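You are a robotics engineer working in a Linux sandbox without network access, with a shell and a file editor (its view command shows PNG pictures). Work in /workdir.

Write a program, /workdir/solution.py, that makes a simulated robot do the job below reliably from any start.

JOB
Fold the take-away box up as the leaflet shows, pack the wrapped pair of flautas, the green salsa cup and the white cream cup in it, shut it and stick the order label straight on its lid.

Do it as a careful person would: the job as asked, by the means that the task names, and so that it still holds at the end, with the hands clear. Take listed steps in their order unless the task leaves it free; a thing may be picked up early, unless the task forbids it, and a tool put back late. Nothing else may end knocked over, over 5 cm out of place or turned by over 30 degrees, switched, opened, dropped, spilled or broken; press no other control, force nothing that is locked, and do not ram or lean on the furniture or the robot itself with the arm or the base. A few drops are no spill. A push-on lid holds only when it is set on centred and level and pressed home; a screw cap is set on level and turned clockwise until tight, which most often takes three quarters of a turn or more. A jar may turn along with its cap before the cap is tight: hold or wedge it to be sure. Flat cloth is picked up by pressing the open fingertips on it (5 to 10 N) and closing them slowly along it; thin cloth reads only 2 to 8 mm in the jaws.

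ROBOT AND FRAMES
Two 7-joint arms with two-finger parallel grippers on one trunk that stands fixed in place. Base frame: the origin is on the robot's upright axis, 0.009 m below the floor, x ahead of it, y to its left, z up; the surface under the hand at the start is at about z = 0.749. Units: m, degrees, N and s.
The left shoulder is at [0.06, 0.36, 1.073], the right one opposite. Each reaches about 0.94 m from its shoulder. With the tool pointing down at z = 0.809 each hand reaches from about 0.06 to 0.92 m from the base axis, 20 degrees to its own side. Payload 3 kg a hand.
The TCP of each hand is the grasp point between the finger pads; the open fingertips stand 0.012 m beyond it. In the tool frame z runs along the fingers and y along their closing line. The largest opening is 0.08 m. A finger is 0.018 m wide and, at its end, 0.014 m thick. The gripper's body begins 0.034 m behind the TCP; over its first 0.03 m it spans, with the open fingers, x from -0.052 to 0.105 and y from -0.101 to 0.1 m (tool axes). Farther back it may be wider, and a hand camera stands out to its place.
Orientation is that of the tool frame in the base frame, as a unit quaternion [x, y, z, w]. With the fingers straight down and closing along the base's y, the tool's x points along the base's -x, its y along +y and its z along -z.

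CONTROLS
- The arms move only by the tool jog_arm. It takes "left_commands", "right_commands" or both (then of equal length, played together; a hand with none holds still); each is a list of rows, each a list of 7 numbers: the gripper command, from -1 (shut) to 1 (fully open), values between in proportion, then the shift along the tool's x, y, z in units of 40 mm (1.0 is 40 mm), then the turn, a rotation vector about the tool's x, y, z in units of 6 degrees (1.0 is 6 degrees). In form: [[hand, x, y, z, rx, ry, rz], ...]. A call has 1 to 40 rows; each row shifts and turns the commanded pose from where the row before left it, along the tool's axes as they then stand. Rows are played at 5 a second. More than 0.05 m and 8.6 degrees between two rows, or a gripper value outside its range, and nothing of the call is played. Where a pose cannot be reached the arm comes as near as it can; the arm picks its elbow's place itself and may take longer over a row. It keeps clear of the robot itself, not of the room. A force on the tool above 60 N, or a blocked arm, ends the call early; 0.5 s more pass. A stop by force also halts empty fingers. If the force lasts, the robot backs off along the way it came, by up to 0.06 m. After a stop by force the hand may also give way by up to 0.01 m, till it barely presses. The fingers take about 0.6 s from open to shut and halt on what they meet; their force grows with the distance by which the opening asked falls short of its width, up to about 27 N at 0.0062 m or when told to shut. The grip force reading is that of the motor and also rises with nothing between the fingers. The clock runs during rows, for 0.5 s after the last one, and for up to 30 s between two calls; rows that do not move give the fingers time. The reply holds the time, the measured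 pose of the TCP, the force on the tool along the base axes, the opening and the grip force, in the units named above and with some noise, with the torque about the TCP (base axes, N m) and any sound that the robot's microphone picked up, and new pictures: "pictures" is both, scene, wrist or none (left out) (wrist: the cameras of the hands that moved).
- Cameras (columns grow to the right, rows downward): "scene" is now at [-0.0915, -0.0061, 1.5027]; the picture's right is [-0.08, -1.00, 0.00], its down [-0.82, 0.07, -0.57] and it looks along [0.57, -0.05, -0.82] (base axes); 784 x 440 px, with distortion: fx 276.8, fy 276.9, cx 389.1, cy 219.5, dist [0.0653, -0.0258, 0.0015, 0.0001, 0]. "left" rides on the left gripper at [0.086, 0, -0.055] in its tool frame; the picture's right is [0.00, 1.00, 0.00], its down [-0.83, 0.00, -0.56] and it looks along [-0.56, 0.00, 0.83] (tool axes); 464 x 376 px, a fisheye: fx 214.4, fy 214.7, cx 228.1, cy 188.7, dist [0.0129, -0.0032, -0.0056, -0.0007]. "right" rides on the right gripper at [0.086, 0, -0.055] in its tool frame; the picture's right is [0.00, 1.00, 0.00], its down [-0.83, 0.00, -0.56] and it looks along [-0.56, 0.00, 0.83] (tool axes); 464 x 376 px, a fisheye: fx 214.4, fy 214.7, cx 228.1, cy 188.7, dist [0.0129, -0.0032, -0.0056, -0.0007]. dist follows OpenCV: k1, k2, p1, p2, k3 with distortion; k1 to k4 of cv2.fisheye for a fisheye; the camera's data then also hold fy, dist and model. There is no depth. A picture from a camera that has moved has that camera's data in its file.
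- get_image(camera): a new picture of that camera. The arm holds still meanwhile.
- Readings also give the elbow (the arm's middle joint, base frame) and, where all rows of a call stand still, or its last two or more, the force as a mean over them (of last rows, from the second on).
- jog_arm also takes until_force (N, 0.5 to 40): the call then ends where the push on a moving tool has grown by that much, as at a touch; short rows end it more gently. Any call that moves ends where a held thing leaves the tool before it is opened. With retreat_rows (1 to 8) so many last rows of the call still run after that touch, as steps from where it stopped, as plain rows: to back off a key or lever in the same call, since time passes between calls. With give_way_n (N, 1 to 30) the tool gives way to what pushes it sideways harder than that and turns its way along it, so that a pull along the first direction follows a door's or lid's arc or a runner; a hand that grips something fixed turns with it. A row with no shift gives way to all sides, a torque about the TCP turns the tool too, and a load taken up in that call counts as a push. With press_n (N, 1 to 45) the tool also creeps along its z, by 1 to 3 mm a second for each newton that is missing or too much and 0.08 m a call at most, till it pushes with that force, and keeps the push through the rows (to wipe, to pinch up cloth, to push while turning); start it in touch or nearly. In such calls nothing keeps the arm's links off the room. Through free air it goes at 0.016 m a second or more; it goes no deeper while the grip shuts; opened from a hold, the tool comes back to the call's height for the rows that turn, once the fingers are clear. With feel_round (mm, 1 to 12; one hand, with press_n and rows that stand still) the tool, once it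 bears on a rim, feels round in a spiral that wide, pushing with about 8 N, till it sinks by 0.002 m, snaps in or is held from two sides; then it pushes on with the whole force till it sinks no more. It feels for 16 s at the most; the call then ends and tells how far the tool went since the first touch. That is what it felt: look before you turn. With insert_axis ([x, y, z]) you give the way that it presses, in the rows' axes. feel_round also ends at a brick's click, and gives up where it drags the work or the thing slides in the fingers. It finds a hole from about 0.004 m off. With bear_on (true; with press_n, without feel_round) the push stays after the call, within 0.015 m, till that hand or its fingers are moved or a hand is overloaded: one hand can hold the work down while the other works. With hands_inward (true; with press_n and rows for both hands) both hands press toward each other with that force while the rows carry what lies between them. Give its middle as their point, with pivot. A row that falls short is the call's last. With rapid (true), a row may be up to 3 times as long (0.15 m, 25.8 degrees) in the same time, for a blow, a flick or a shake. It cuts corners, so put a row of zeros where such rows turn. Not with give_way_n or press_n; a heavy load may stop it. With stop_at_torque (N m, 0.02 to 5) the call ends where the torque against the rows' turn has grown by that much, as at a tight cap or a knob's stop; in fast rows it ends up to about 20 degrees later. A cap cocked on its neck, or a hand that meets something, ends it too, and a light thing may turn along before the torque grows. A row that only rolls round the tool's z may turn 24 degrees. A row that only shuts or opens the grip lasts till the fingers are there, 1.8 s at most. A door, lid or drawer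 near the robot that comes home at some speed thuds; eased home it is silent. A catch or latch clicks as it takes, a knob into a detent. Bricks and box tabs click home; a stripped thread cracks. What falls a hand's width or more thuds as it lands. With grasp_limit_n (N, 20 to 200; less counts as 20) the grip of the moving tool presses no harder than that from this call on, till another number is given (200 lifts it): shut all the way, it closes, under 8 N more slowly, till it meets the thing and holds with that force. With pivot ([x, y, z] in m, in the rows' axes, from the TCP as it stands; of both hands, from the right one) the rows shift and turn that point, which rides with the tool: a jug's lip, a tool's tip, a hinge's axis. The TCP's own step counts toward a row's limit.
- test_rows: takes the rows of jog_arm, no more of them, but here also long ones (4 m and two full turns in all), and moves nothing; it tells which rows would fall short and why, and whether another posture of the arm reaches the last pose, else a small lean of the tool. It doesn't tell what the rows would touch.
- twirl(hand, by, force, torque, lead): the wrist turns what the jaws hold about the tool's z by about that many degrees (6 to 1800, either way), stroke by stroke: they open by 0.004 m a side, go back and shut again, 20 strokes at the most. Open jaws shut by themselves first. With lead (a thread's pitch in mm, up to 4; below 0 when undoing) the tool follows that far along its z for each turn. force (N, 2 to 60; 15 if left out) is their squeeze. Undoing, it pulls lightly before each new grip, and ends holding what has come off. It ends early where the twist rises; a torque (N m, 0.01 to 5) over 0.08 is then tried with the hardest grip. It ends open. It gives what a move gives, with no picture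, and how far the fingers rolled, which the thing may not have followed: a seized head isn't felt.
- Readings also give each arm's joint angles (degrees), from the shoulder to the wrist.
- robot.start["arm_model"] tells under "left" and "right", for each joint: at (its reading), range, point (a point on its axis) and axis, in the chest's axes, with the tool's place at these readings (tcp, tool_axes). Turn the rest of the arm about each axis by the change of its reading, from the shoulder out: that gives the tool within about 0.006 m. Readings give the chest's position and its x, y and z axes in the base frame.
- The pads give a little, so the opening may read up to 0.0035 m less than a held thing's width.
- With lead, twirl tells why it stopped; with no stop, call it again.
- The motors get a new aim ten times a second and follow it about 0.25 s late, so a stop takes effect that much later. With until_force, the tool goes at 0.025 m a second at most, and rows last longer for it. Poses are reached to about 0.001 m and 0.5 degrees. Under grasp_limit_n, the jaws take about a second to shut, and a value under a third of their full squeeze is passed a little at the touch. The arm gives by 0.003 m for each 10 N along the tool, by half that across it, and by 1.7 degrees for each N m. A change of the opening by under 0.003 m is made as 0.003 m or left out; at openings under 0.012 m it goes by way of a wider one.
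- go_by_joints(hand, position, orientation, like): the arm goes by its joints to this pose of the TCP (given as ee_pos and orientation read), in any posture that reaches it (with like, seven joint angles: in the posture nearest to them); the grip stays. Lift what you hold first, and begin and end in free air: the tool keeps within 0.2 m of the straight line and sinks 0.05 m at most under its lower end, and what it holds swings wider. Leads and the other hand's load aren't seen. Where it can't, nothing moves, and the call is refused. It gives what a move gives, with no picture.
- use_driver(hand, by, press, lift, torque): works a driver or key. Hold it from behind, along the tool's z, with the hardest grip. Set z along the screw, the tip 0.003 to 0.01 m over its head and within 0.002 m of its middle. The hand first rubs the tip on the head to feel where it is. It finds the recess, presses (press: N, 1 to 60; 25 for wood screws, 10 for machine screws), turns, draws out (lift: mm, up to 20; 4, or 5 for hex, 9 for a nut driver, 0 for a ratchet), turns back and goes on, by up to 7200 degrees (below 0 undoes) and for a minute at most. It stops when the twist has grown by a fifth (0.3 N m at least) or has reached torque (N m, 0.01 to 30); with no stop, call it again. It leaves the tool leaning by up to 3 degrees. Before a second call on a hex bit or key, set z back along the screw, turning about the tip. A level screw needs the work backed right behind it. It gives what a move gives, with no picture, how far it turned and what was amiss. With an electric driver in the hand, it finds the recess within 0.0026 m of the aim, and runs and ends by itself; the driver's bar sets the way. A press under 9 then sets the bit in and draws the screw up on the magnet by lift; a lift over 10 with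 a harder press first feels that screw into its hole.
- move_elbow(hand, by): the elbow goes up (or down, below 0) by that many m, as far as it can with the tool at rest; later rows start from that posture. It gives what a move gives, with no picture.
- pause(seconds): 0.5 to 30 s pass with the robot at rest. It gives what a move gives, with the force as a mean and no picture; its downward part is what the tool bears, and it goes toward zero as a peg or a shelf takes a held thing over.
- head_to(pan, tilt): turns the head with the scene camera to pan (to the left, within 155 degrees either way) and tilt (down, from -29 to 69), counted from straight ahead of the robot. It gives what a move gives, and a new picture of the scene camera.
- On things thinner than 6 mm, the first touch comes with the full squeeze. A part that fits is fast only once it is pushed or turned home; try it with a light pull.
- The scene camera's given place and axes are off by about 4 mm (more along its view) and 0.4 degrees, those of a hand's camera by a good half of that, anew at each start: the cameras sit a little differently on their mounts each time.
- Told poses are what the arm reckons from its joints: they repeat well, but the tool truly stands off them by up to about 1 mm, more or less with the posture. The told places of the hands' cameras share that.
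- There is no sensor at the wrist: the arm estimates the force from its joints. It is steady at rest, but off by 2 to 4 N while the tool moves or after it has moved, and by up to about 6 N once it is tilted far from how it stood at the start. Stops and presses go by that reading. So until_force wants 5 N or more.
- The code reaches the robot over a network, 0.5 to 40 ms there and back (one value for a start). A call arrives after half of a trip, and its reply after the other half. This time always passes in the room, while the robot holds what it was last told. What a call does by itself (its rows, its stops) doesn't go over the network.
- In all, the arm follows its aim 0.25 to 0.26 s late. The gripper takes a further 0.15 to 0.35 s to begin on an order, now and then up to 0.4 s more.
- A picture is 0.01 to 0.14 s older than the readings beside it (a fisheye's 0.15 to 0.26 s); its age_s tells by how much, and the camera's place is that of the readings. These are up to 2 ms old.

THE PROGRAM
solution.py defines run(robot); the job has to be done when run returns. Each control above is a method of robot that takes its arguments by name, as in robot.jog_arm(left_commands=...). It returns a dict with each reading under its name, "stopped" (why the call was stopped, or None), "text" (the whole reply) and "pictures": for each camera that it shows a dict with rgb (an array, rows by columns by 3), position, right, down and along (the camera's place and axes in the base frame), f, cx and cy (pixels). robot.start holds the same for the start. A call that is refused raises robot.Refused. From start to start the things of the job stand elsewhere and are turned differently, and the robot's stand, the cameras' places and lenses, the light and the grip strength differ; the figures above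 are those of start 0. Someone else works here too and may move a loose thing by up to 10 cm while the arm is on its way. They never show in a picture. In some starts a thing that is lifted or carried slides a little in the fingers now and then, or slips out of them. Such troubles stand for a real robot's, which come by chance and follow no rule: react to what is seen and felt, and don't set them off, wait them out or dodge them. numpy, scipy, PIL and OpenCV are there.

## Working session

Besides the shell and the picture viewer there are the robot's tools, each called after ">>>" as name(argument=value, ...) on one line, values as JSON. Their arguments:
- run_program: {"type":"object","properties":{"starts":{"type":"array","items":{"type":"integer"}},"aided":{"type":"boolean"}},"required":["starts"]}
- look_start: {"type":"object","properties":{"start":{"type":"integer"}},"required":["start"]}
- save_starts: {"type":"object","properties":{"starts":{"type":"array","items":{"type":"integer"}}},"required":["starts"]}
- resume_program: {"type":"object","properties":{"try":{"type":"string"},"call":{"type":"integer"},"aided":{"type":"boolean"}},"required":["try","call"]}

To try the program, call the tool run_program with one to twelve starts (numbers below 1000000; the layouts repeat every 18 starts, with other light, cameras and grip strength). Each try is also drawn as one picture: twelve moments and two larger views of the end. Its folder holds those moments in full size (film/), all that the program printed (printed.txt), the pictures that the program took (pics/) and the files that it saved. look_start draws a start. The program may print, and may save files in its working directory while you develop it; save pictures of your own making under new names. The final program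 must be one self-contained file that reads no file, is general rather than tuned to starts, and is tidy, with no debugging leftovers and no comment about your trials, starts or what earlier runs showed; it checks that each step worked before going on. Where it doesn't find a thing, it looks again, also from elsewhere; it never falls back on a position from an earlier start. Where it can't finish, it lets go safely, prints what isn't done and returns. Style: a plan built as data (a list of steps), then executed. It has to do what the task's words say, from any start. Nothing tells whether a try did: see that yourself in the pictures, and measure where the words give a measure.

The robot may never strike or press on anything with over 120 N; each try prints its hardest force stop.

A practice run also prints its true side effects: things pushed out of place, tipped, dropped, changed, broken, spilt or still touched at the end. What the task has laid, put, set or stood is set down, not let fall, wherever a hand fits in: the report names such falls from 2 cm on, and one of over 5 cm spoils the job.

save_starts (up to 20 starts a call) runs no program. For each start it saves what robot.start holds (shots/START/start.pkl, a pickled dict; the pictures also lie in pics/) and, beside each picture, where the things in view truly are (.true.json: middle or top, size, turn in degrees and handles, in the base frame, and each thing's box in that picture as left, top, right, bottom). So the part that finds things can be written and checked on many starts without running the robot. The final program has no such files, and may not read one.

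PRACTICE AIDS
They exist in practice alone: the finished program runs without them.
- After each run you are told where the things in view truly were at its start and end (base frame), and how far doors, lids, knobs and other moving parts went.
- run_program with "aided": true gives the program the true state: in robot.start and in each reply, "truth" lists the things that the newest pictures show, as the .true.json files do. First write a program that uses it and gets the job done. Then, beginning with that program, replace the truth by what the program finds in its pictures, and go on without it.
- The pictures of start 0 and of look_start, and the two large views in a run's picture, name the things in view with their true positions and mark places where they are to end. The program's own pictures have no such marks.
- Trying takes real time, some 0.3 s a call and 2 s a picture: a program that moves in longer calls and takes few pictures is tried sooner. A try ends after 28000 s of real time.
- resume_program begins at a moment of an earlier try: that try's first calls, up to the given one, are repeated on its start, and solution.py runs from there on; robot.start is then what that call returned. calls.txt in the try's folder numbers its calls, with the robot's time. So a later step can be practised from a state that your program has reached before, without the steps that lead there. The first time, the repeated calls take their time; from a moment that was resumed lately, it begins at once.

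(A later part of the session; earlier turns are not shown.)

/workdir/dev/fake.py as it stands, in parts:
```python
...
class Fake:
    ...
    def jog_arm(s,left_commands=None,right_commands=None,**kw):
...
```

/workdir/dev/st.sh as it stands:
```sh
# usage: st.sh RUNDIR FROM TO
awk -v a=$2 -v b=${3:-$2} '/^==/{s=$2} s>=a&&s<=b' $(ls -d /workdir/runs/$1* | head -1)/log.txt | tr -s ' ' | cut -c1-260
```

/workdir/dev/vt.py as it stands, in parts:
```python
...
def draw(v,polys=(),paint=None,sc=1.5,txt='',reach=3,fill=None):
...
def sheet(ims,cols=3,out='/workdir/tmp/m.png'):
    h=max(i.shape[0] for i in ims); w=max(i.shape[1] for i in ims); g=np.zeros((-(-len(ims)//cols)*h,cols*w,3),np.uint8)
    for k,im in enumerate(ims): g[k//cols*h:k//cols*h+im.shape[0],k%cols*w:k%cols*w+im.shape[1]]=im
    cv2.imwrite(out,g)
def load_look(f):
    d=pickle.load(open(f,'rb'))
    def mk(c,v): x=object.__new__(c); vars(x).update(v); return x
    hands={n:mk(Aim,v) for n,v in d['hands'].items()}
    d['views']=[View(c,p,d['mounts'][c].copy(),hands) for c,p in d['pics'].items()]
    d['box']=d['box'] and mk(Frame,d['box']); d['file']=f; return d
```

```bash
cd /workdir && cat > tmp/v1.py <<'E'
exec(open('dev/vt.py').read())
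ims=[]
for r,ks in (('095_start57',(20,21,24)),('095_start63',(20,21,24))):
    for k in ks:
        d=load_look(f'runs/{r}/look{k:03d}.pkl'); v=[v for v in d['views'] if v.camera=='left'][0]
        ims.append(draw(v,txt=f'{r} {k}',sc=1.3))
        print(r,k,d['T'].get('wrapped pair of flautas'))
sheet(ims)
E
python tmp/v1.py; grep -n "" runs/095_start63/calls.txt | sed -n 222,232p | cut -c1-250
```

```text
095_start57 20 {'name': 'wrapped pair of flautas', 'centre': [0.313, 0.335, 0.758], 'size': [0.132, 0.05, 0.026], 'yaw': 85.0, 'tilt': 0, 'foot_top_z': [0.745, 0.771]}
095_start57 21 {'name': 'wrapped pair of flautas', 'centre': [0.314, 0.335, 0.758], 'size': [0.132, 0.05, 0.026], 'yaw': 85.0, 'tilt': 0, 'foot_top_z': [0.745, 0.771]}
095_start57 24 {'name': 'wrapped pair of flautas', 'centre': [0.314, 0.335, 0.758], 'size': [0.132, 0.05, 0.026], 'yaw': 85.0, 'tilt': 0, 'foot_top_z': [0.745, 0.771]}
095_start63 20 {'name': 'wrapped pair of flautas', 'centre': [0.447, 0.337, 0.768], 'size': [0.132, 0.05, 0.026], 'yaw': 107.0, 'tilt': 0, 'foot_top_z': [0.755, 0.781]}
095_start63 21 {'name': 'wrapped pair of flautas', 'centre': [0.448, 0.337, 0.768], 'size': [0.132, 0.05, 0.026], 'yaw': 106.0, 'tilt': 0, 'foot_top_z': [0.755, 0.781]}
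095_start63 24 {'name': 'wrapped pair of flautas', 'centre': [0.448, 0.337, 0.768], 'size': [0.132, 0.05, 0.026], 'yaw': 106.0, 'tilt': 0, 'foot_top_z': [0.755, 0.781]}
222:222 368.5 s pause
223:223 368.5 s get_image
224:224 370.0 s jog_arm
225:225 371.8 s jog_arm
226:226 372.9 s jog_arm
227:227 374.1 s jog_arm
228:228 376.1 s jog_arm
229:229 377.6 s jog_arm
230:230 378.7 s pause
231:231 378.7 s get_image
232:232 378.7 s get_image
```

View /workdir/tmp/m.png

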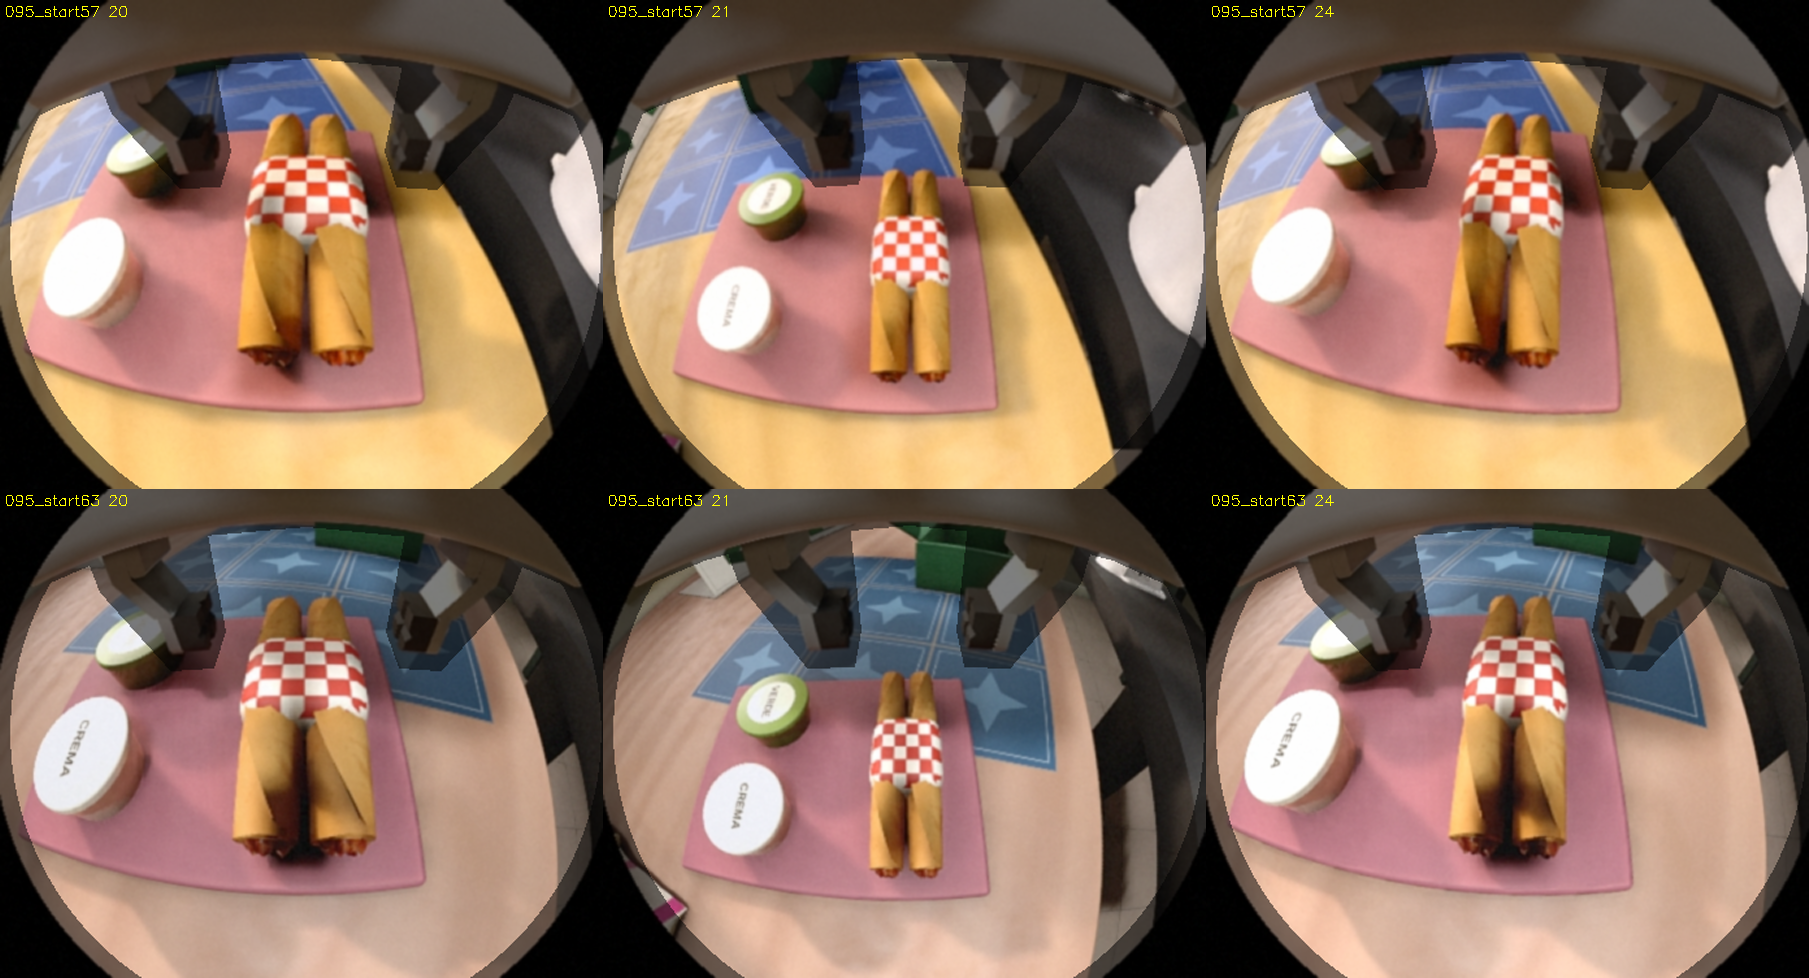

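```bash
cd /workdir && for d in runs/08[5-8]* runs/095*; do echo -n "$(basename $d) full:"; sh dev/st.sh $(basename $d) 15 | grep -oE " g[0-9]+" | tr '\n' ' '; echo -n " R:"; sh dev/st.sh $(basename $d) 19 | grep -oE " g[0-9]+" | tr '\n' ' '; sh dev/st.sh $(basename $d) 25 | grep -E "L\[0 0 8\]" | grep -v "w6[0-9]" | head -1 | awk '{printf " -> %s %s", $5,$6}'; echo; done; sed -n 286,395p src/g_job.py
```

```text
085_start0 full: g26  R: g27  -> w47.5 g8
085_start1 full: g42  R: g42  -> w47.6 g7
085_start3 full: g22  R: g22  -> w48.1 g9
085_start4 full: g37  R: g37  -> w46.8 g8
085_start5 full: g55  R: g54 
085_start6 full: g48  R: g48  -> w47.9 g20
085_start7 full: g47  R: g47  -> w46.4 g3
085_start8 full: R:
086_start1 full: R:
086_start8 full: R:
087_start1 full: g42  R: g42  -> w47.6 g7
087_start10 full: g46  R: g46  -> w47.9 g12
087_start11 full: g36  R: g36  -> w48.3 g10
087_start12 full: g24  R: g24  -> w48.8 g9
087_start13 full: g25  R: g25  -> w48.6 g12
087_start14 full: g55  R: g55  -> w47.7 g18
087_start8 full: g31  R: g31  -> w47.5 g11
087_start9 full: g24  R: g24  -> w47.9 g9
088_start1 full: g42  R: g42  -> w47.6 g6
088_start10 full: g47  R: g46  -> w47.9 g12
088_start15 full: g25  R: g25  -> w48.0 g7
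088_start16 full: g37  R: g37  -> w46.7 g11
088_start17 full: g35  R: g35  -> w48.5 g13
088_start2 full: g31  R: g30  -> w47.0 g7
088_start5 full: R:
088_start8 full: g31  R: g31  -> w47.7 g10
095_start54 full: g60  g36  R: g60  g37  -> w47.3 g9
095_start55 full: g56  g34  R: g57  g35  -> w47.2 g15
095_start56 full: g57  g35  R: g57  g35  -> w47.8 g16
095_start57 full: g54  g32  R: g54  g32  -> w46.2 
095_start58 full: g26  R: g26  -> w47.7 g6
095_start59 full: g45  g45  R: g45  g45  -> w47.6 g12
095_start60 full: g59  g36  R: g59  g36  -> w46.9 g14
095_start61 full: g39  g39  R: g39  g39  -> w47.3 g11
095_start62 full: g32  R: g32  -> w48.0 g13
095_start63 full: g39  g39  R: g39  g39  -> w45.7 
095_start64 full: g30  R: g30  -> w47.9 g6
095_start65 full: R:
        grip = self.here(-side)
        self.hand(-side)(tilted(grip.on(LEFT)).on(LEFT), speed=60)
        hand(tilted(astride_side(-245, 40, 37)), tilted(astride_side(-245, -16, 37)), speed=160)
        hand(*map(tilted, (astride_side(-217, -14, 40), astride_side(-214, 0, 42),
                           round_side_flap(12, 25, 46, 50), round_side_flap(14, 30, 46))), speed=70)
        hand(tilted(round_side_flap(14, 30)), wait=2)
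        self.move({side: [round_side_flap(40, 20)], -side: [grip]}, speed=60)
        hand(round_side_flap(58, 12), round_side_flap(75, 8), round_side_flap(90, 3), speed=80, wait=6)
        hand(astride_side(-100, 100, 25), speed=35)
        hand(astride_side(-72, 96, 45), astride_side(-60, 82, 55), speed=80, wait=6)

    def square_first_side(self):
        """The far finger pulls the back wall upright; the side wall, pressed against its edge, keeps it so."""
        hand = self.hand(RIGHT)
        hand(astride_side(-150, 110, 55), astride_side(-175, 130, 45), at_side_wall(0, -215, 130, 38, 80), speed=150)
        hand(at_side_wall(20, -200, 66, 39, 80), at_side_wall(20, -170, 28, 46, 80), speed=80)
        hand(at_side_wall(20, -142, 29, 52, 80, 3), at_side_wall(20, -128, 41, 59, 80, 6),
             at_side_wall(20, -103, 49, 66, 80, 11), at_side_wall(-18, -102, 50, 66, 80, 10), speed=60)
        hand(at_side_wall(-19, -91, 50, 66, 80, 4), at_side_wall(-18, -93, 50, 60, 80, -9), speed=20)
        hand(at_side_wall(-18, -93, 50, 50, 46, -9), speed=30, ease=True, wait=1)
        hand(at_side_wall(-18, -93, 50, 45, 46, -10, 40), astride_side(-93, 50, 45), astride_side(-93, 50, 28),
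             astride_side(-93, 49, 12), astride_side(-93, 46, 2), speed=40)

    def stand_second_side(self):
        hand, other, grip = self.hand(LEFT), self.hand(RIGHT), self.here(RIGHT)
        hand(astride_side(-150, 110, 55), astride_side(-250, 125, 25), speed=150)
        hand(astride_side(-250, 58, 25), astride_side(-200, 58, 32), astride_side(-160, 58, 45), speed=80)
        hand(astride_side(-130, 50, 45), astride_side(-100, 50, 45), astride_side(-100, 37, 38), speed=40)
        other(grip.but(opening=36), wait=3)
        other(Aim((-20, -100, 75), rx(15), 36), ASIDE, speed=100)
        hand(astride_side(-100, 38, 20), speed=30)

    def lock_side(self, side, v):
        """Folds the inner wall down against the outer one and presses its tabs into the floor."""
        def pads(lean, width, z=28):
            return astride_side(v + 18 * sin(lean), z, lean, width)

        hand, clicks = self.hand(side), self.arms.clicks
        hand(astride_side(v, 36, 3, 42), pads(0, 29, 25), speed=25, ease=True)
        for _ in range(3):
            # The tabs catch on the floor; the hand's turn back toward upright lifts them over it.
            hand(pads(-4, 28, 27), pads(-8, 27), pads(-8, 17), speed=15, ease=True, wait=1)
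            hand(pads(-8, 13).but(opening=8), wait=3)
            hand(*[pads(*pose).but(opening=8) for pose in ((-6.5, 12), (-5, 11), (-3.5, 10))], wait=3)
            if self.arms.width(side) > 10.5:
                hand(*[pads(lean, 10).but(opening=8) for lean in (-1, 2, 5, 5, 1, -3.5)], wait=2)
            if self.arms.width(side) < 11:
                hand(pads(-3.5, 10, 12).but(opening=8), speed=15, wait=1)
                hand(pads(-2, 12, 14).but(opening=13), wait=4)
            hand(pads(0, 24, 25), speed=30, ease=True, wait=1)
            if self.arms.clicks >= clicks + 2:
                break
        need(self.arms.clicks >= clicks + 2, f'the {NAME[side]} tabs did not click in')
        self.eyes.creases.update({f'{NAME[side]} {part}': 90 for part in ('front ear', 'back ear', 'outer', 'top', 'inner')},
                                 back=89)

    def change_hands(self):
        left, right, grip = self.hand(LEFT), self.hand(RIGHT), HOLDS[LEFT][0]
        along = self.here(RIGHT).place[0] - grip.place[0]
        right(grip.but((along, 0, 0), opening=20), grip.but(opening=20), speed=60)
        right(grip, wait=3)
        self.holds(RIGHT, 7, 12, 'the side wall')
        self.holder, free = RIGHT, self.here(LEFT).but(opening=50)
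        left(free, wait=2)
        left(free.but(back=70), free.but((0, -50, 20), back=70))
        self.eyes.box = self.roomy_place(self.work_x, OVER_BOARD, WALL_GRIP)
        right(grip, speed=60)
        self.arms.settle_arm(LEFT, self.eyes.box.aim(at_ear(-88, -145, 140, 35).on(LEFT)), [10, 0, 8, 155, 90, 30, 15])
        self.see_box([LEFT], 'lid')

    # ---- the lid

    def clamp(self, side):
        hand, grip = self.hand(side), round_side_wall(28)
        self.see_box(NAME, 'lid')
        hand(grip.but((0, -70, 100)), grip.but((0, 0, 60)))
        need(not self.box_moved(*NAME), 'the box has been moved')
        hand(grip, speed=60)
        hand(grip.but(opening=0), wait=3)
        self.holds(side, 7, 12, 'the side wall')
        self.holder = side

    def unclamp(self, side):
        hand, free = self.hand(side), self.here(side).but(opening=26)
        self.holder = None
        hand(free, wait=3)
        hand(free.but((-3, 0, 60)), speed=120)
        self.stand_by(side, ASIDE)

    def fold_wing(self, side):
        hand = self.hand(side)
        hand(at_wing(40, -190, 140), at_wing(88, -160), speed=200)
        hand(at_wing(86, -127), speed=80)
        hand(*[at_wing(*spot) for spot in ((55, -123), (40, -109), (27, -90), (18, -75), (23, -61), (26, -57))],
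             speed=50, wait=14)
        hand(at_wing(15, -80), at_wing(15, -150, 115), speed=100)
        self.stand_by(side, ASIDE)
        self.eyes.creases[f'{NAME[side]} wing'] = 82
        self.see_box([side], 'lid', f'{NAME[side]} wing')
        need(self.eyes.creases[f'{NAME[side]} wing'] > 65, 'the wing does not stay in')

    def fold_tuck(self):
        """Bends the tuck flap while it swings the lid back, out of the way of the packing hand."""
        hand, lid = self.hand(LEFT), self.eyes.creases['lid'] - 1
        hand(round_tuck(lid, 0, 50).but((0, -160, 50)), round_tuck(lid, 0, 50).but(back=50))
        hand(round_tuck(lid, 0, 50), speed=80)
        self.pinch(LEFT, round_tuck(lid, 0), 'the tuck flap')
        hand(*[round_tuck(*pose) for pose in ((-15, 15), (-30, 35), (-45, 55), (-60, 75), (-75, 95), (-90, 112), (-102, 125))],
             speed=70, wait=14)
        hand(round_tuck(-88, 108), round_tuck(-74, 90), round_tuck(-60, 72), speed=80)
```

```bash
cd /workdir && sed -n 218,226p runs/095_start57/calls.txt; cat > solution.py <<'E'
def run(robot):
    def o(w, n=4, z=0, **k):
        r = robot.jog_arm(left_commands=[[w/40-1,0,0,z/40/n,0,0,0]]*n, **k)
        ex=[l for l in r['text'].splitlines() if l.startswith(('heard','stop')) and 'so far' not in l]
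        print('order',w,'z',z,k,'t %.2f w %.2f g %.1f'%(r['t'],1000*r['left_gripper_width'],r['left_grasp_force']),r['left_force'],ex)
    print(robot.start['left_gripper_width'])
    for w in (56,53,50,56,52,49,56,51,48,56,50,47,56,52,49,46,56,52,46): o(w)
E
```

```text
218 362.9 s pause
219 362.9 s get_image
220 364.4 s jog_arm
221 366.1 s jog_arm
222 368.2 s jog_arm
223 369.4 s jog_arm
224 370.5 s jog_arm
225 371.4 s jog_arm
226 373.0 s jog_arm
```

>>> resume_program(try="095_start63", call=226)

```text
start 63: the program ran to its end; ended at 401 s after 19 calls; force stops 0; side effects: order flautas broken; picture: runs/096_start63/film.png
truly, at the start (base frame, m): take-away box middle [0.531, 0.013, 0.749], turned -56.0 degrees; wrapped pair of flautas middle [0.447, 0.337, 0.768], turned 107.0 degrees; take-away box inside top [0.534, 0.015, 0.75], turned -56.0 degrees; green salsa cup middle [0.552, 0.327, 0.767], turned 107.0 degrees; white cream cup middle [0.53, 0.402, 0.767], turned 107.0 degrees; order label middle [0.5, -0.428, 0.822], turned -59.0 degrees; take-away box right inner wall middle [0.641, -0.153, 0.749], turned to 0.0 degrees (shut 90.0, open 0.0); take-away box right wall top middle [0.622, -0.124, 0.749], turned to 0.0 degrees (shut 90.0, open 0.0); take-away box right outer wall middle [0.603, -0.095, 0.749], turned to 0.0 degrees (shut 90.0, open 0.0); take-away box right front ear middle [0.522, -0.139, 0.749], turned to -0.0 degrees (shut 90.0, open 0.0); pink prep board middle [0.501, 0.353, 0.751], turned 107.0 degrees; take-away box left lid wing middle [0.624, 0.208, 0.749], turned to 0.0 degrees (shut 90.0, open 0.0); take-away box right back ear middle [0.675, -0.038, 0.749], turned to 0.0 degrees (shut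 90.0, open 0.0); box leaflet middle [0.896, -0.093, 0.88], turned -101.0 degrees; take-away box left back ear middle [0.54, 0.166, 0.749], turned to 0.0 degrees (shut 90.0, open 0.0); label feeder middle [0.523, -0.415, 0.785], turned -59.0 degrees
truly, at the end (base frame, m): take-away box middle [0.449, -0.019, 0.749], turned -90.0 degrees; wrapped pair of flautas middle [0.447, 0.337, 0.768], turned 106.0 degrees; take-away box inside top [0.453, -0.019, 0.75], turned -90.0 degrees; green salsa cup middle [0.552, 0.327, 0.767], turned 107.0 degrees; white cream cup middle [0.53, 0.402, 0.767], turned 107.0 degrees; order label middle [0.5, -0.428, 0.822], turned -59.0 degrees; pink prep board middle [0.501, 0.353, 0.751], turned 107.0 degrees; take-away box right wall top middle [0.449, -0.114, 0.812], turned to 79.9 degrees (shut 90.0, open 0.0); take-away box right lid wing middle [0.551, -0.11, 0.863], turned to 81.2 degrees (shut 90.0, open 0.0); take-away box right outer wall middle [0.449, -0.118, 0.781], turned to 89.6 degrees (shut 90.0, open 0.0); take-away box right front ear middle [0.415, -0.114, 0.779], turned to 89.5 degrees (shut 90.0, open 0.0); take-away box right inner wall middle [0.449, -0.111, 0.782], turned to 99.3 degrees (shut 90.0, open 0.0); take-away box right back ear middle [0.483, -0.114, 0.779], turned to 89.5 degrees (shut 90.0, open 0.0); label feeder middle [0.523, -0.415, 0.785], turned -59.0 degrees; take-away box left outer wall middle [0.448, 0.079, 0.781], turned to 89.6 degrees (shut 90.0, open 0.0); take-away box left back ear middle [0.483, 0.076, 0.779], turned to 89.5 degrees (shut 90.0, open 0.0)
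truly, parts that move: take-away box right inner wall turns from 90 (shut) to 0 (open) degrees: 0 at the start, 0 to 111.3 on the way, 99.3 at the end; take-away box right wall top turns from 90 (shut) to 0 (open) degrees: 0 at the start, 0 to 98.9 on the way, 79.9 at the end; take-away box right outer wall turns from 90 (shut) to 0 (open) degrees: 0 at the start, 0 to 92.3 on the way, 89.6 at the end; take-away box right front ear turns from 90 (shut) to 0 (open) degrees: -0 at the start, -0 to 137.5 on the way, 89.5 at the end; take-away box left lid wing turns from 90 (shut) to 0 (open) degrees: 0 at the start, -3.3 to 145.8 on the way, 81.4 at the end; take-away box right back ear turns from 90 (shut) to 0 (open) degrees: 0 at the start, 0 to 130.8 on the way, 89.5 at the end; take-away box left back ear turns from 90 (shut) to 0 (open) degrees: 0 at the start, 0 to 136.5 on the way, 89.5 at the end; take-away box left inner wall turns from 90 (shut) to 0 (open) degrees: 0 at the start, -0.7 to 110.4 on the way, 89.4 at the end
0.04
order 56 z 0 {} t 374.30 w 56.20 g 0.1 [1.3, 0.7, 1.3] []
order 53 z 0 {} t 375.60 w 52.90 g 0.0 [1.2, 0.7, 1.2] []
order 50 z 0 {} t 376.90 w 50.00 g 0.0 [1.3, 0.7, 1.1] []
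order 56 z 0 {} t 378.50 w 56.20 g 0.1 [1.2, 0.7, 1.2] []
order 52 z 0 {} t 380.00 w 51.80 g 0.0 [1.3, 0.7, 1.1] []
order 49 z 0 {} t 381.30 w 49.00 g 0.1 [1.2, 0.8, 1.2] []
order 56 z 0 {} t 382.80 w 56.20 g 0.1 [1.2, 0.8, 1.2] []
order 51 z 0 {} t 384.40 w 51.10 g 0.0 [1.2, 0.7, 1.2] []
order 48 z 0 {} t 385.70 w 47.90 g 0.1 [1.2, 0.7, 1.1] []
order 56 z 0 {} t 387.40 w 56.20 g 0.0 [1.3, 0.8, 1.1] []
order 50 z 0 {} t 388.90 w 50.00 g 0.2 [1.2, 0.7, 1.2] []
order 47 z 0 {} t 390.30 w 47.20 g 0.1 [1.2, 0.8, 1.1] []
order 56 z 0 {} t 392.00 w 56.20 g 0.1 [1.3, 0.7, 1.3] []
order 52 z 0 {} t 393.70 w 51.80 g 0.1 [1.2, 0.8, 1.2] []
order 49 z 0 {} t 395.10 w 49.00 g 0.1 [1.3, 0.9, 1.2] []
order 46 z 0 {} t 396.40 w 46.10 g 0.0 [1.2, 0.8, 1.2] []
order 56 z 0 {} t 398.10 w 56.20 g 0.1 [1.2, 0.7, 1.1] []
order 52 z 0 {} t 399.60 w 51.80 g 0.0 [1.3, 0.7, 1.1] []
order 46 z 0 {} t 401.40 w 46.10 g 0.1 [1.3, 0.7, 1.1] []
```

```bash
cd /workdir; cat > tmp/g0.py <<'E'
def run(robot):
    def o(w, n=4, z=0, **k):
        r = robot.jog_arm(left_commands=[[w/40-1,0,0,z/40/n,0,0,0]]*n, **k)
        ex=[l for l in r['text'].splitlines() if l.startswith(('heard','stop')) and 'so far' not in l]
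        print('order',w,'z',z,k,'t %.2f w %.2f g %.1f'%(r['t'],1000*r['left_gripper_width'],r['left_grasp_force']),ex)
    print(robot.start['left_gripper_width'])
E
cat tmp/g0.py > solution.py; cat >> solution.py <<'E'
    for w in (56,53,50,56,52,49,56,51,48,56,50,47,56,52,49,46,56,52,46,67,45.7,67,45.7,67,45.7): o(w)
    for w in (67,45.7,67,45.7): o(w,5,grasp_limit_n=200)
E
```

```text
(no output)
```

>>> resume_program(try="095_start63", call=225)

```text
start 63: the program ran to its end; ended at 419 s after 29 calls; force stops 0; side effects: order flautas broken; picture: runs/097_start63/film.png
truly, at the start (base frame, m): take-away box middle [0.531, 0.013, 0.749], turned -56.0 degrees; wrapped pair of flautas middle [0.447, 0.337, 0.768], turned 107.0 degrees; take-away box inside top [0.534, 0.015, 0.75], turned -56.0 degrees; green salsa cup middle [0.552, 0.327, 0.767], turned 107.0 degrees; white cream cup middle [0.53, 0.402, 0.767], turned 107.0 degrees; order label middle [0.5, -0.428, 0.822], turned -59.0 degrees; take-away box right inner wall middle [0.641, -0.153, 0.749], turned to 0.0 degrees (shut 90.0, open 0.0); take-away box right wall top middle [0.622, -0.124, 0.749], turned to 0.0 degrees (shut 90.0, open 0.0); take-away box right outer wall middle [0.603, -0.095, 0.749], turned to 0.0 degrees (shut 90.0, open 0.0); take-away box right front ear middle [0.522, -0.139, 0.749], turned to -0.0 degrees (shut 90.0, open 0.0); pink prep board middle [0.501, 0.353, 0.751], turned 107.0 degrees; take-away box left lid wing middle [0.624, 0.208, 0.749], turned to 0.0 degrees (shut 90.0, open 0.0); take-away box right back ear middle [0.675, -0.038, 0.749], turned to 0.0 degrees (shut 90.0, open 0.0); box leaflet middle [0.896, -0.093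, 0.88], turned -101.0 degrees; take-away box left back ear middle [0.54, 0.166, 0.749], turned to 0.0 degrees (shut 90.0, open 0.0); label feeder middle [0.523, -0.415, 0.785], turned -59.0 degrees
truly, at the end (base frame, m): take-away box middle [0.449, -0.019, 0.749], turned -90.0 degrees; wrapped pair of flautas middle [0.447, 0.337, 0.768], turned 106.0 degrees; take-away box inside top [0.453, -0.019, 0.75], turned -90.0 degrees; green salsa cup middle [0.552, 0.327, 0.767], turned 107.0 degrees; white cream cup middle [0.53, 0.402, 0.767], turned 107.0 degrees; order label middle [0.5, -0.428, 0.822], turned -59.0 degrees; pink prep board middle [0.501, 0.353, 0.751], turned 107.0 degrees; take-away box right wall top middle [0.449, -0.114, 0.812], turned to 79.9 degrees (shut 90.0, open 0.0); take-away box right lid wing middle [0.551, -0.11, 0.863], turned to 81.2 degrees (shut 90.0, open 0.0); take-away box right outer wall middle [0.449, -0.118, 0.781], turned to 89.6 degrees (shut 90.0, open 0.0); take-away box right front ear middle [0.415, -0.114, 0.779], turned to 89.5 degrees (shut 90.0, open 0.0); take-away box right inner wall middle [0.449, -0.111, 0.782], turned to 99.3 degrees (shut 90.0, open 0.0); take-away box right back ear middle [0.483, -0.114, 0.779], turned to 89.5 degrees (shut 90.0, open 0.0); label feeder middle [0.523, -0.415, 0.785], turned -59.0 degrees; take-away box left outer wall middle [0.448, 0.079, 0.781], turned to 89.6 degrees (shut 90.0, open 0.0); take-away box left back ear middle [0.483, 0.076, 0.779], turned to 89.5 degrees (shut 90.0, open 0.0)
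truly, parts that move: take-away box right inner wall turns from 90 (shut) to 0 (open) degrees: 0 at the start, 0 to 111.3 on the way, 99.3 at the end; take-away box right wall top turns from 90 (shut) to 0 (open) degrees: 0 at the start, 0 to 98.9 on the way, 79.9 at the end; take-away box right outer wall turns from 90 (shut) to 0 (open) degrees: 0 at the start, 0 to 92.3 on the way, 89.6 at the end; take-away box right front ear turns from 90 (shut) to 0 (open) degrees: -0 at the start, -0 to 137.5 on the way, 89.5 at the end; take-away box left lid wing turns from 90 (shut) to 0 (open) degrees: 0 at the start, -3.3 to 145.8 on the way, 81.4 at the end; take-away box right back ear turns from 90 (shut) to 0 (open) degrees: 0 at the start, 0 to 130.8 on the way, 89.5 at the end; take-away box left back ear turns from 90 (shut) to 0 (open) degrees: 0 at the start, 0 to 136.5 on the way, 89.5 at the end; take-away box left inner wall turns from 90 (shut) to 0 (open) degrees: 0 at the start, -0.7 to 110.4 on the way, 89.4 at the end
0.067
order 56 z 0 {} t 373.50 w 55.80 g 0.0 []
order 53 z 0 {} t 374.80 w 52.90 g 0.0 []
order 50 z 0 {} t 376.10 w 50.00 g 0.7 []
order 56 z 0 {} t 377.70 w 56.20 g 0.1 []
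order 52 z 0 {} t 379.20 w 51.80 g 0.0 []
order 49 z 0 {} t 381.00 w 49.00 g 0.1 []
order 56 z 0 {} t 382.70 w 55.80 g 0.0 []
order 51 z 0 {} t 384.30 w 50.80 g 0.1 []
order 48 z 0 {} t 385.60 w 47.90 g 0.1 []
order 56 z 0 {} t 387.30 w 55.80 g 0.1 []
order 50 z 0 {} t 389.10 w 50.00 g 0.0 []
order 47 z 0 {} t 390.40 w 46.80 g 0.0 []
order 56 z 0 {} t 392.10 w 55.80 g 0.0 []
order 52 z 0 {} t 393.40 w 51.80 g 0.0 []
order 49 z 0 {} t 394.80 w 49.00 g 0.2 []
order 46 z 0 {} t 396.10 w 46.10 g 0.5 []
order 56 z 0 {} t 397.80 w 56.20 g 0.1 []
order 52 z 0 {} t 399.40 w 51.80 g 0.1 []
order 46 z 0 {} t 400.90 w 46.10 g 0.1 []
order 67 z 0 {} t 402.60 w 67.00 g 0.1 []
order 45.7 z 0 {} t 404.30 w 46.10 g 0.0 []
order 67 z 0 {} t 405.90 w 67.00 g 0.1 []
order 45.7 z 0 {} t 407.60 w 46.10 g 0.0 []
order 67 z 0 {} t 409.30 w 67.00 g 0.0 []
order 45.7 z 0 {} t 411.10 w 46.10 g 0.1 []
order 67 z 0 {'grasp_limit_n': 200} t 412.80 w 67.00 g 0.0 []
order 45.7 z 0 {'grasp_limit_n': 200} t 414.70 w 46.10 g 0.1 []
order 67 z 0 {'grasp_limit_n': 200} t 416.60 w 67.00 g 0.0 []
order 45.7 z 0 {'grasp_limit_n': 200} t 418.60 w 46.10 g 0.1 []
```

```bash
cd /workdir && cat > tmp/g0.py <<'E'
def run(robot):
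    T=[robot.start['t']]; F=open('g.txt','w')
    def o(w, n=4, z=0, **k):
        r = robot.jog_arm(left_commands=[[w/40-1,0,0,z/40/n,0,0,0]]*n, **k)
        ex=[l for l in r['text'].splitlines() if l.startswith(('heard','stop')) and 'so far' not in l]
        T.append(r['t'])
        return '%g:%.1fs w%.1f g%.0f%s'%(w,T[-1]-T[-2],1000*r['left_gripper_width'],r['left_grasp_force'],str(ex)[:60] if ex else '')
    def P(*a): print(*a,file=F,flush=True)
E
cat tmp/g0.py > solution.py; cat >> solution.py <<'E'
    P(o(45.7,5),o(45.7,5),o(45.7,5)); P(o(55),o(49),o(49),o(0),o(0))
    for start in (60,46):
        for w in (42,41,40,39,38,37,36,35,34,32):
            s=''
            for k in range(3):
                o(start,2); s+=o(w,5)+' '+o(w,2)+' | '
            P(start,s)
E
```

```text
(no output)
```

>>> resume_program(try="095_start63", call=225)

```text
start 63: the program ran to its end; ended at 630 s after 188 calls; force stops 0; side effects: order flautas broken; picture: runs/098_start63/film.png
truly, at the start (base frame, m): take-away box middle [0.531, 0.013, 0.749], turned -56.0 degrees; wrapped pair of flautas middle [0.447, 0.337, 0.768], turned 107.0 degrees; take-away box inside top [0.534, 0.015, 0.75], turned -56.0 degrees; green salsa cup middle [0.552, 0.327, 0.767], turned 107.0 degrees; white cream cup middle [0.53, 0.402, 0.767], turned 107.0 degrees; order label middle [0.5, -0.428, 0.822], turned -59.0 degrees; take-away box right inner wall middle [0.641, -0.153, 0.749], turned to 0.0 degrees (shut 90.0, open 0.0); take-away box right wall top middle [0.622, -0.124, 0.749], turned to 0.0 degrees (shut 90.0, open 0.0); take-away box right outer wall middle [0.603, -0.095, 0.749], turned to 0.0 degrees (shut 90.0, open 0.0); take-away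 box right front ear middle [0.522, -0.139, 0.749], turned to -0.0 degrees (shut 90.0, open 0.0); pink prep board middle [0.501, 0.353, 0.751], turned 107.0 degrees; take-away box left lid wing middle [0.624, 0.208, 0.749], turned to 0.0 degrees (shut 90.0, open 0.0); take-away box right back ear middle [0.675, -0.038, 0.749], turned to 0.0 degrees (shut 90.0, open 0.0); box leaflet middle [0.896, -0.093, 0.88], turned -101.0 degrees; take-away box left back ear middle [0.54, 0.166, 0.749], turned to 0.0 degrees (shut 90.0, open 0.0); label feeder middle [0.523, -0.415, 0.785], turned -59.0 degrees
truly, at the end (base frame, m): take-away box middle [0.449, -0.019, 0.749], turned -90.0 degrees; wrapped pair of flautas middle [0.447, 0.337, 0.768], turned 106.0 degrees; take-away box inside top [0.453, -0.019, 0.75], turned -90.0 degrees; green salsa cup middle [0.552, 0.327, 0.767], turned 107.0 degrees; white cream cup middle [0.53, 0.402, 0.767], turned 107.0 degrees; order label middle [0.5, -0.428, 0.822], turned -59.0 degrees; pink prep board middle [0.502, 0.353, 0.751], turned 107.0 degrees; take-away box right wall top middle [0.449, -0.114, 0.812], turned to 79.9 degrees (shut 90.0, open 0.0); take-away box right lid wing middle [0.551, -0.11, 0.863], turned to 81.2 degrees (shut 90.0, open 0.0); take-away box right outer wall middle [0.449, -0.118, 0.781], turned to 89.6 degrees (shut 90.0, open 0.0); take-away box right inner wall middle [0.449, -0.111, 0.782], turned to 99.3 degrees (shut 90.0, open 0.0); label feeder middle [0.523, -0.415, 0.785], turned -59.0 degrees; take-away box left outer wall middle [0.448, 0.079, 0.781], turned to 89.6 degrees (shut 90.0, open 0.0); take-away box left wall top middle [0.448, 0.076, 0.812], turned to 89.9 degrees (shut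 90.0, open 0.0); take-away box front wall middle [0.387, -0.019, 0.78], turned to 89.4 degrees (shut 90.0, open 0.0); take-away box left inner wall middle [0.448, 0.072, 0.781], turned to 89.5 degrees (shut 90.0, open 0.0)
truly, parts that move: take-away box right inner wall turns from 90 (shut) to 0 (open) degrees: 0 at the start, 0 to 99.3 on the way, 99.3 at the end; take-away box right wall top turns from 90 (shut) to 0 (open) degrees: 0 at the start, 0 to 79.9 on the way, 79.9 at the end; take-away box right outer wall turns from 90 (shut) to 0 (open) degrees: 0 at the start, 0 to 89.6 on the way, 89.6 at the end; take-away box right front ear turns from 90 (shut) to 0 (open) degrees: -0 at the start, -0 to -0 on the way, -0 at the end; take-away box left lid wing turns from 90 (shut) to 0 (open) degrees: 0 at the start, 0 to 0 on the way, 0 at the end; take-away box right back ear turns from 90 (shut) to 0 (open) degrees: 0 at the start, 0 to 0 on the way, 0 at the end; take-away box left back ear turns from 90 (shut) to 0 (open) degrees: 0 at the start, 0 to 0 on the way, 0 at the end; take-away box right lid wing turns from 90 (shut) to 0 (open) degrees: 81.2 at the start, 81.2 to 81.2 on the way, 81.2 at the end
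```

```bash
cd /workdir; cat $(ls -d runs/* | tail -1)/g.txt
```

```text
45.7:1.1s w40.3 g16['stopped in row 2 (left hand): the held thing left the tool 45.7:1.5s w45.7 g0 45.7:1.5s w45.7 g0
55:1.6s w54.7 g0 49:1.7s w48.6 g0 49:1.3s w48.6 g0 0:2.3s w22.3 g37 0:1.3s w22.3 g36
60 42:2.0s w42.5 g0 42:0.9s w42.5 g0 | 42:1.9s w42.5 g0 42:1.0s w42.5 g0 | 42:1.9s w42.5 g0 42:0.9s w42.5 g0 | 
60 41:1.9s w41.4 g0 41:0.9s w41.4 g0 | 41:1.9s w41.4 g0 41:0.9s w41.4 g0 | 41:2.0s w41.4 g0 41:0.9s w41.4 g0 | 
60 40:2.0s w40.3 g0 40:0.9s w40.3 g0 | 40:1.9s w40.3 g0 40:1.0s w40.3 g0 | 40:1.9s w40.3 g0 40:1.0s w40.3 g0 | 
60 39:1.9s w39.2 g0 39:0.9s w39.2 g0 | 39:1.9s w39.2 g0 39:0.9s w39.2 g0 | 39:1.8s w39.2 g0 39:0.9s w39.2 g0 | 
60 38:1.9s w38.2 g0 38:1.0s w38.2 g0 | 38:1.9s w38.2 g0 38:1.0s w38.2 g0 | 38:1.9s w38.2 g0 38:0.9s w38.2 g0 | 
60 37:2.1s w37.4 g0 37:0.9s w37.4 g0 | 37:1.7s w37.4 g0 37:0.9s w37.4 g0 | 37:2.0s w37.4 g0 37:0.9s w37.4 g0 | 
60 36:2.0s w36.4 g0 36:0.9s w36.4 g0 | 36:1.9s w36.4 g0 36:1.0s w36.4 g0 | 36:1.9s w36.4 g0 36:1.0s w36.4 g0 | 
60 35:2.1s w35.3 g0 35:0.9s w35.3 g0 | 35:1.9s w35.3 g0 35:0.9s w35.3 g0 | 35:2.0s w35.3 g0 35:0.9s w35.3 g0 | 
60 34:2.0s w34.2 g0 34:0.9s w34.2 g0 | 34:2.2s w34.2 g0 34:0.9s w34.2 g0 | 34:1.9s w34.2 g0 34:1.0s w34.2 g0 | 
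60 32:1.9s w32.4 g0 32:0.9s w32.4 g0 | 32:1.9s w32.4 g0 32:0.9s w32.4 g0 | 32:1.9s w32.4 g0 32:0.9s w32.4 g0 | 
46 42:1.8s w42.5 g0 42:0.9s w42.5 g0 | 42:2.0s w42.5 g0 42:0.9s w42.5 g0 | 42:1.9s w42.5 g0 42:1.0s w42.5 g0 | 
46 41:1.9s w41.4 g0 41:0.9s w41.4 g0 | 41:1.7s w41.4 g0 41:0.9s w41.4 g0 | 41:1.9s w41.4 g0 41:0.9s w41.4 g0 | 
46 40:1.8s w40.3 g0 40:0.9s w40.3 g0 | 40:1.9s w40.3 g0 40:1.0s w40.3 g0 | 40:2.1s w40.3 g0 40:1.0s w40.3 g0 | 
46 39:1.9s w39.2 g0 39:0.9s w39.2 g0 | 39:1.7s w39.2 g0 39:0.9s w39.2 g0 | 39:2.1s w39.2 g0 39:0.9s w39.2 g0 | 
46 38:1.7s w38.2 g0 38:0.9s w38.2 g0 | 38:2.0s w38.2 g0 38:0.9s w38.2 g0 | 38:1.9s w38.2 g0 38:1.0s w38.2 g0 | 
46 37:1.9s w37.4 g0 37:1.0s w37.4 g0 | 37:1.7s w37.4 g0 37:0.9s w37.4 g0 | 37:1.7s w37.4 g0 37:0.9s w37.4 g0 | 
46 36:1.7s w36.4 g0 36:0.9s w36.4 g0 | 36:2.0s w36.4 g0 36:0.9s w36.4 g0 | 36:1.8s w36.4 g0 36:0.9s w36.4 g0 | 
46 35:1.7s w35.3 g0 35:1.0s w35.3 g0 | 35:1.9s w35.3 g0 35:0.9s w35.3 g0 | 35:1.9s w35.3 g0 35:0.9s w35.3 g0 | 
46 34:1.9s w34.2 g0 34:0.9s w34.2 g0 | 34:2.0s w34.2 g0 34:0.9s w34.2 g0 | 34:2.0s w34.2 g0 34:0.9s w34.2 g0 | 
46 32:1.9s w32.4 g0 32:1.0s w32.4 g0 | 32:1.9s w32.4 g0 32:0.9s w32.4 g0 | 32:1.7s w32.4 g0 32:0.9s w32.4 g0 | 
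```

```bash
cd /workdir && cat tmp/g0.py > solution.py; cat >> solution.py <<'E'
    for w in (47,44,48,43):
        P(o(53,1),o(w,1),o(w,1),o(w,1),o(w,3))
E
for s in 54 55 56 58 59 60 61 62 64; do n=$(grep "^== 25" runs/095_start$s/log.txt | sed 's/.*@//'); echo -n "$s: "; sed -n "$((n+8)),$((n+17))p" runs/095_start$s/calls.txt | awk '{if(p)printf "%.1f%s ",$2-p,substr($4,1,1); p=$2}'; echo; done
```

```text
54: 0.0g 1.0j 1.7j 1.9j 1.5j 3.1j 1.0p 0.0g 1.1p 
55: 0.0g 1.0j 1.0p 0.0g 1.5j 1.7j 1.7j 1.5j 3.1j 
56: 1.0p 0.0g 1.0j 1.7j 1.9j 1.5j 3.1j 1.0p 0.0g 
58: 0.0g 1.0j 1.7j 1.9j 1.5j 3.8j 1.0p 0.0g 1.1p 
59: 0.0g 0.8j 1.0p 0.0g 1.0j 1.7j 1.9j 1.6j 4.3j 
60: 0.1g 1.0j 1.7j 2.3j 1.5j 3.7j 1.1p 0.0g 1.2p 
61: 0.0g 1.5j 1.8j 2.1j 1.5j 4.1j 1.1p 0.0g 1.1p 
62: 0.0g 1.5j 1.7j 2.0j 1.5j 3.3j 1.1p 0.0g 1.1p 
64: 1.2j 1.0p 0.0g 1.0j 1.7j 1.9j 1.5j 3.3j 1.0p 
```

>>> resume_program(try="095_start63", call=225)

```text
start 63: the program ran to its end; ended at 391 s after 20 calls; force stops 0; side effects: order flautas broken; order flautas is still touched; picture: runs/099_start63/film.png
truly, at the start (base frame, m): take-away box middle [0.531, 0.013, 0.749], turned -56.0 degrees; wrapped pair of flautas middle [0.447, 0.337, 0.768], turned 107.0 degrees; take-away box inside top [0.534, 0.015, 0.75], turned -56.0 degrees; green salsa cup middle [0.552, 0.327, 0.767], turned 107.0 degrees; white cream cup middle [0.53, 0.402, 0.767], turned 107.0 degrees; order label middle [0.5, -0.428, 0.822], turned -59.0 degrees; take-away box right inner wall middle [0.641, -0.153, 0.749], turned to 0.0 degrees (shut 90.0, open 0.0); take-away box right wall top middle [0.622, -0.124, 0.749], turned to 0.0 degrees (shut 90.0, open 0.0); take-away box right outer wall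 middle [0.603, -0.095, 0.749], turned to 0.0 degrees (shut 90.0, open 0.0); take-away box right front ear middle [0.522, -0.139, 0.749], turned to -0.0 degrees (shut 90.0, open 0.0); pink prep board middle [0.501, 0.353, 0.751], turned 107.0 degrees; take-away box left lid wing middle [0.624, 0.208, 0.749], turned to 0.0 degrees (shut 90.0, open 0.0); take-away box right back ear middle [0.675, -0.038, 0.749], turned to 0.0 degrees (shut 90.0, open 0.0); box leaflet middle [0.896, -0.093, 0.88], turned -101.0 degrees; take-away box left back ear middle [0.54, 0.166, 0.749], turned to 0.0 degrees (shut 90.0, open 0.0); label feeder middle [0.523, -0.415, 0.785], turned -59.0 degrees
truly, at the end (base frame, m): take-away box middle [0.449, -0.019, 0.749], turned -90.0 degrees; wrapped pair of flautas middle [0.447, 0.337, 0.768], turned 106.0 degrees; take-away box inside top [0.453, -0.019, 0.75], turned -90.0 degrees; green salsa cup middle [0.552, 0.327, 0.767], turned 107.0 degrees; white cream cup middle [0.53, 0.402, 0.767], turned 107.0 degrees; order label middle [0.5, -0.428, 0.822], turned -59.0 degrees; pink prep board middle [0.502, 0.353, 0.751], turned 107.0 degrees; take-away box right wall top middle [0.449, -0.114, 0.812], turned to 79.9 degrees (shut 90.0, open 0.0); take-away box right lid wing middle [0.551, -0.11, 0.863], turned to 81.2 degrees (shut 90.0, open 0.0); take-away box right outer wall middle [0.449, -0.118, 0.781], turned to 89.6 degrees (shut 90.0, open 0.0); take-away box right inner wall middle [0.449, -0.111, 0.782], turned to 99.3 degrees (shut 90.0, open 0.0); label feeder middle [0.523, -0.415, 0.785], turned -59.0 degrees; take-away box left outer wall middle [0.448, 0.079, 0.781], turned to 89.6 degrees (shut 90.0, open 0.0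); take-away box left wall top middle [0.448, 0.076, 0.812], turned to 89.9 degrees (shut 90.0, open 0.0); take-away box front wall middle [0.387, -0.019, 0.78], turned to 89.4 degrees (shut 90.0, open 0.0); take-away box left inner wall middle [0.448, 0.072, 0.781], turned to 89.5 degrees (shut 90.0, open 0.0)
truly, parts that move: take-away box right inner wall turns from 90 (shut) to 0 (open) degrees: 0 at the start, 0 to 99.3 on the way, 99.3 at the end; take-away box right wall top turns from 90 (shut) to 0 (open) degrees: 0 at the start, 0 to 79.9 on the way, 79.9 at the end; take-away box right outer wall turns from 90 (shut) to 0 (open) degrees: 0 at the start, 0 to 89.6 on the way, 89.6 at the end; take-away box right front ear turns from 90 (shut) to 0 (open) degrees: -0 at the start, -0 to -0 on the way, -0 at the end; take-away box left lid wing turns from 90 (shut) to 0 (open) degrees: 0 at the start, 0 to 0 on the way, 0 at the end; take-away box right back ear turns from 90 (shut) to 0 (open) degrees: 0 at the start, 0 to 0 on the way, 0 at the end; take-away box left back ear turns from 90 (shut) to 0 (open) degrees: 0 at the start, 0 to 0 on the way, 0 at the end; take-away box right lid wing turns from 90 (shut) to 0 (open) degrees: 81.2 at the start, 81.2 to 81.2 on the way, 81.2 at the end
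```

```bash
cd /workdir; cat $(ls -d runs/* | tail -1)/g.txt
```

```text
53:1.1s w52.9 g0 47:1.2s w42.5 g4['stopped in row 1 (left hand): the held thing left the tool 47:0.7s w46.8 g0 47:0.7s w46.8 g0 47:1.2s w46.8 g0
53:0.9s w52.9 g0 44:1.1s w44.3 g2 44:0.7s w44.3 g2 44:0.8s w44.3 g1 44:1.1s w44.3 g2
53:1.1s w53.3 g0 48:1.2s w48.2 g0 48:0.7s w48.2 g0 48:0.7s w48.2 g0 48:1.1s w48.2 g0
53:1.2s w53.3 g0 43:1.1s w42.5 g4 43:0.7s w42.5 g5 43:0.8s w42.5 g4 43:1.1s w42.5 g5
```

```bash
cd /workdir && cat tmp/g0.py > solution.py; cat >> solution.py <<'E'
    P(o(0,1,grasp_limit_n=20),o(0,1),o(0,1),o(0,5),o(0,10))
E
```

```text
(no output)
```

>>> resume_program(try="095_start63", call=225)

```text
start 63: the program ran to its end; ended at 379 s after 5 calls; force stops 0; side effects: order flautas broken; order flautas is still touched; picture: runs/100_start63/film.png
truly, at the start (base frame, m): take-away box middle [0.531, 0.013, 0.749], turned -56.0 degrees; wrapped pair of flautas middle [0.447, 0.337, 0.768], turned 107.0 degrees; take-away box inside top [0.534, 0.015, 0.75], turned -56.0 degrees; green salsa cup middle [0.552, 0.327, 0.767], turned 107.0 degrees; white cream cup middle [0.53, 0.402, 0.767], turned 107.0 degrees; order label middle [0.5, -0.428, 0.822], turned -59.0 degrees; take-away box right inner wall middle [0.641, -0.153, 0.749], turned to 0.0 degrees (shut 90.0, open 0.0); take-away box right wall top middle [0.622, -0.124, 0.749], turned to 0.0 degrees (shut 90.0, open 0.0); take-away box right outer wall middle [0.603, -0.095, 0.749], turned to 0.0 degrees (shut 90.0, open 0.0); take-away box right front ear middle [0.522, -0.139, 0.749], turned to -0.0 degrees (shut 90.0, open 0.0); pink prep board middle [0.501, 0.353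, 0.751], turned 107.0 degrees; take-away box left lid wing middle [0.624, 0.208, 0.749], turned to 0.0 degrees (shut 90.0, open 0.0); take-away box right back ear middle [0.675, -0.038, 0.749], turned to 0.0 degrees (shut 90.0, open 0.0); box leaflet middle [0.896, -0.093, 0.88], turned -101.0 degrees; take-away box left back ear middle [0.54, 0.166, 0.749], turned to 0.0 degrees (shut 90.0, open 0.0); label feeder middle [0.523, -0.415, 0.785], turned -59.0 degrees
truly, at the end (base frame, m): take-away box middle [0.449, -0.019, 0.749], turned -90.0 degrees; wrapped pair of flautas middle [0.447, 0.337, 0.768], turned 106.0 degrees; take-away box inside top [0.453, -0.019, 0.75], turned -90.0 degrees; green salsa cup middle [0.552, 0.327, 0.767], turned 107.0 degrees; white cream cup middle [0.53, 0.402, 0.767], turned 107.0 degrees; order label middle [0.5, -0.428, 0.822], turned -59.0 degrees; pink prep board middle [0.502, 0.353, 0.751], turned 107.0 degrees; take-away box right wall top middle [0.449, -0.114, 0.812], turned to 79.9 degrees (shut 90.0, open 0.0); take-away box right lid wing middle [0.551, -0.11, 0.863], turned to 81.2 degrees (shut 90.0, open 0.0); take-away box right outer wall middle [0.449, -0.118, 0.781], turned to 89.6 degrees (shut 90.0, open 0.0); take-away box right inner wall middle [0.449, -0.111, 0.782], turned to 99.3 degrees (shut 90.0, open 0.0); label feeder middle [0.523, -0.415, 0.785], turned -59.0 degrees; take-away box left outer wall middle [0.448, 0.079, 0.781], turned to 89.6 degrees (shut 90.0, open 0.0); take-away box left wall top middle [0.448, 0.076, 0.812], turned to 89.9 degrees (shut 90.0, open 0.0); take-away box front wall middle [0.387, -0.019, 0.78], turned to 89.4 degrees (shut 90.0, open 0.0); take-away box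 left inner wall middle [0.448, 0.072, 0.781], turned to 89.5 degrees (shut 90.0, open 0.0)
truly, parts that move: take-away box right inner wall turns from 90 (shut) to 0 (open) degrees: 0 at the start, 0 to 99.3 on the way, 99.3 at the end; take-away box right wall top turns from 90 (shut) to 0 (open) degrees: 0 at the start, 0 to 79.9 on the way, 79.9 at the end; take-away box right outer wall turns from 90 (shut) to 0 (open) degrees: 0 at the start, 0 to 89.6 on the way, 89.6 at the end; take-away box right front ear turns from 90 (shut) to 0 (open) degrees: -0 at the start, -0 to -0 on the way, -0 at the end; take-away box left lid wing turns from 90 (shut) to 0 (open) degrees: 0 at the start, 0 to 0 on the way, 0 at the end; take-away box right back ear turns from 90 (shut) to 0 (open) degrees: 0 at the start, 0 to 0 on the way, 0 at the end; take-away box left back ear turns from 90 (shut) to 0 (open) degrees: 0 at the start, 0 to 0 on the way, 0 at the end; take-away box right lid wing turns from 90 (shut) to 0 (open) degrees: 81.2 at the start, 81.2 to 81.2 on the way, 81.2 at the end
```

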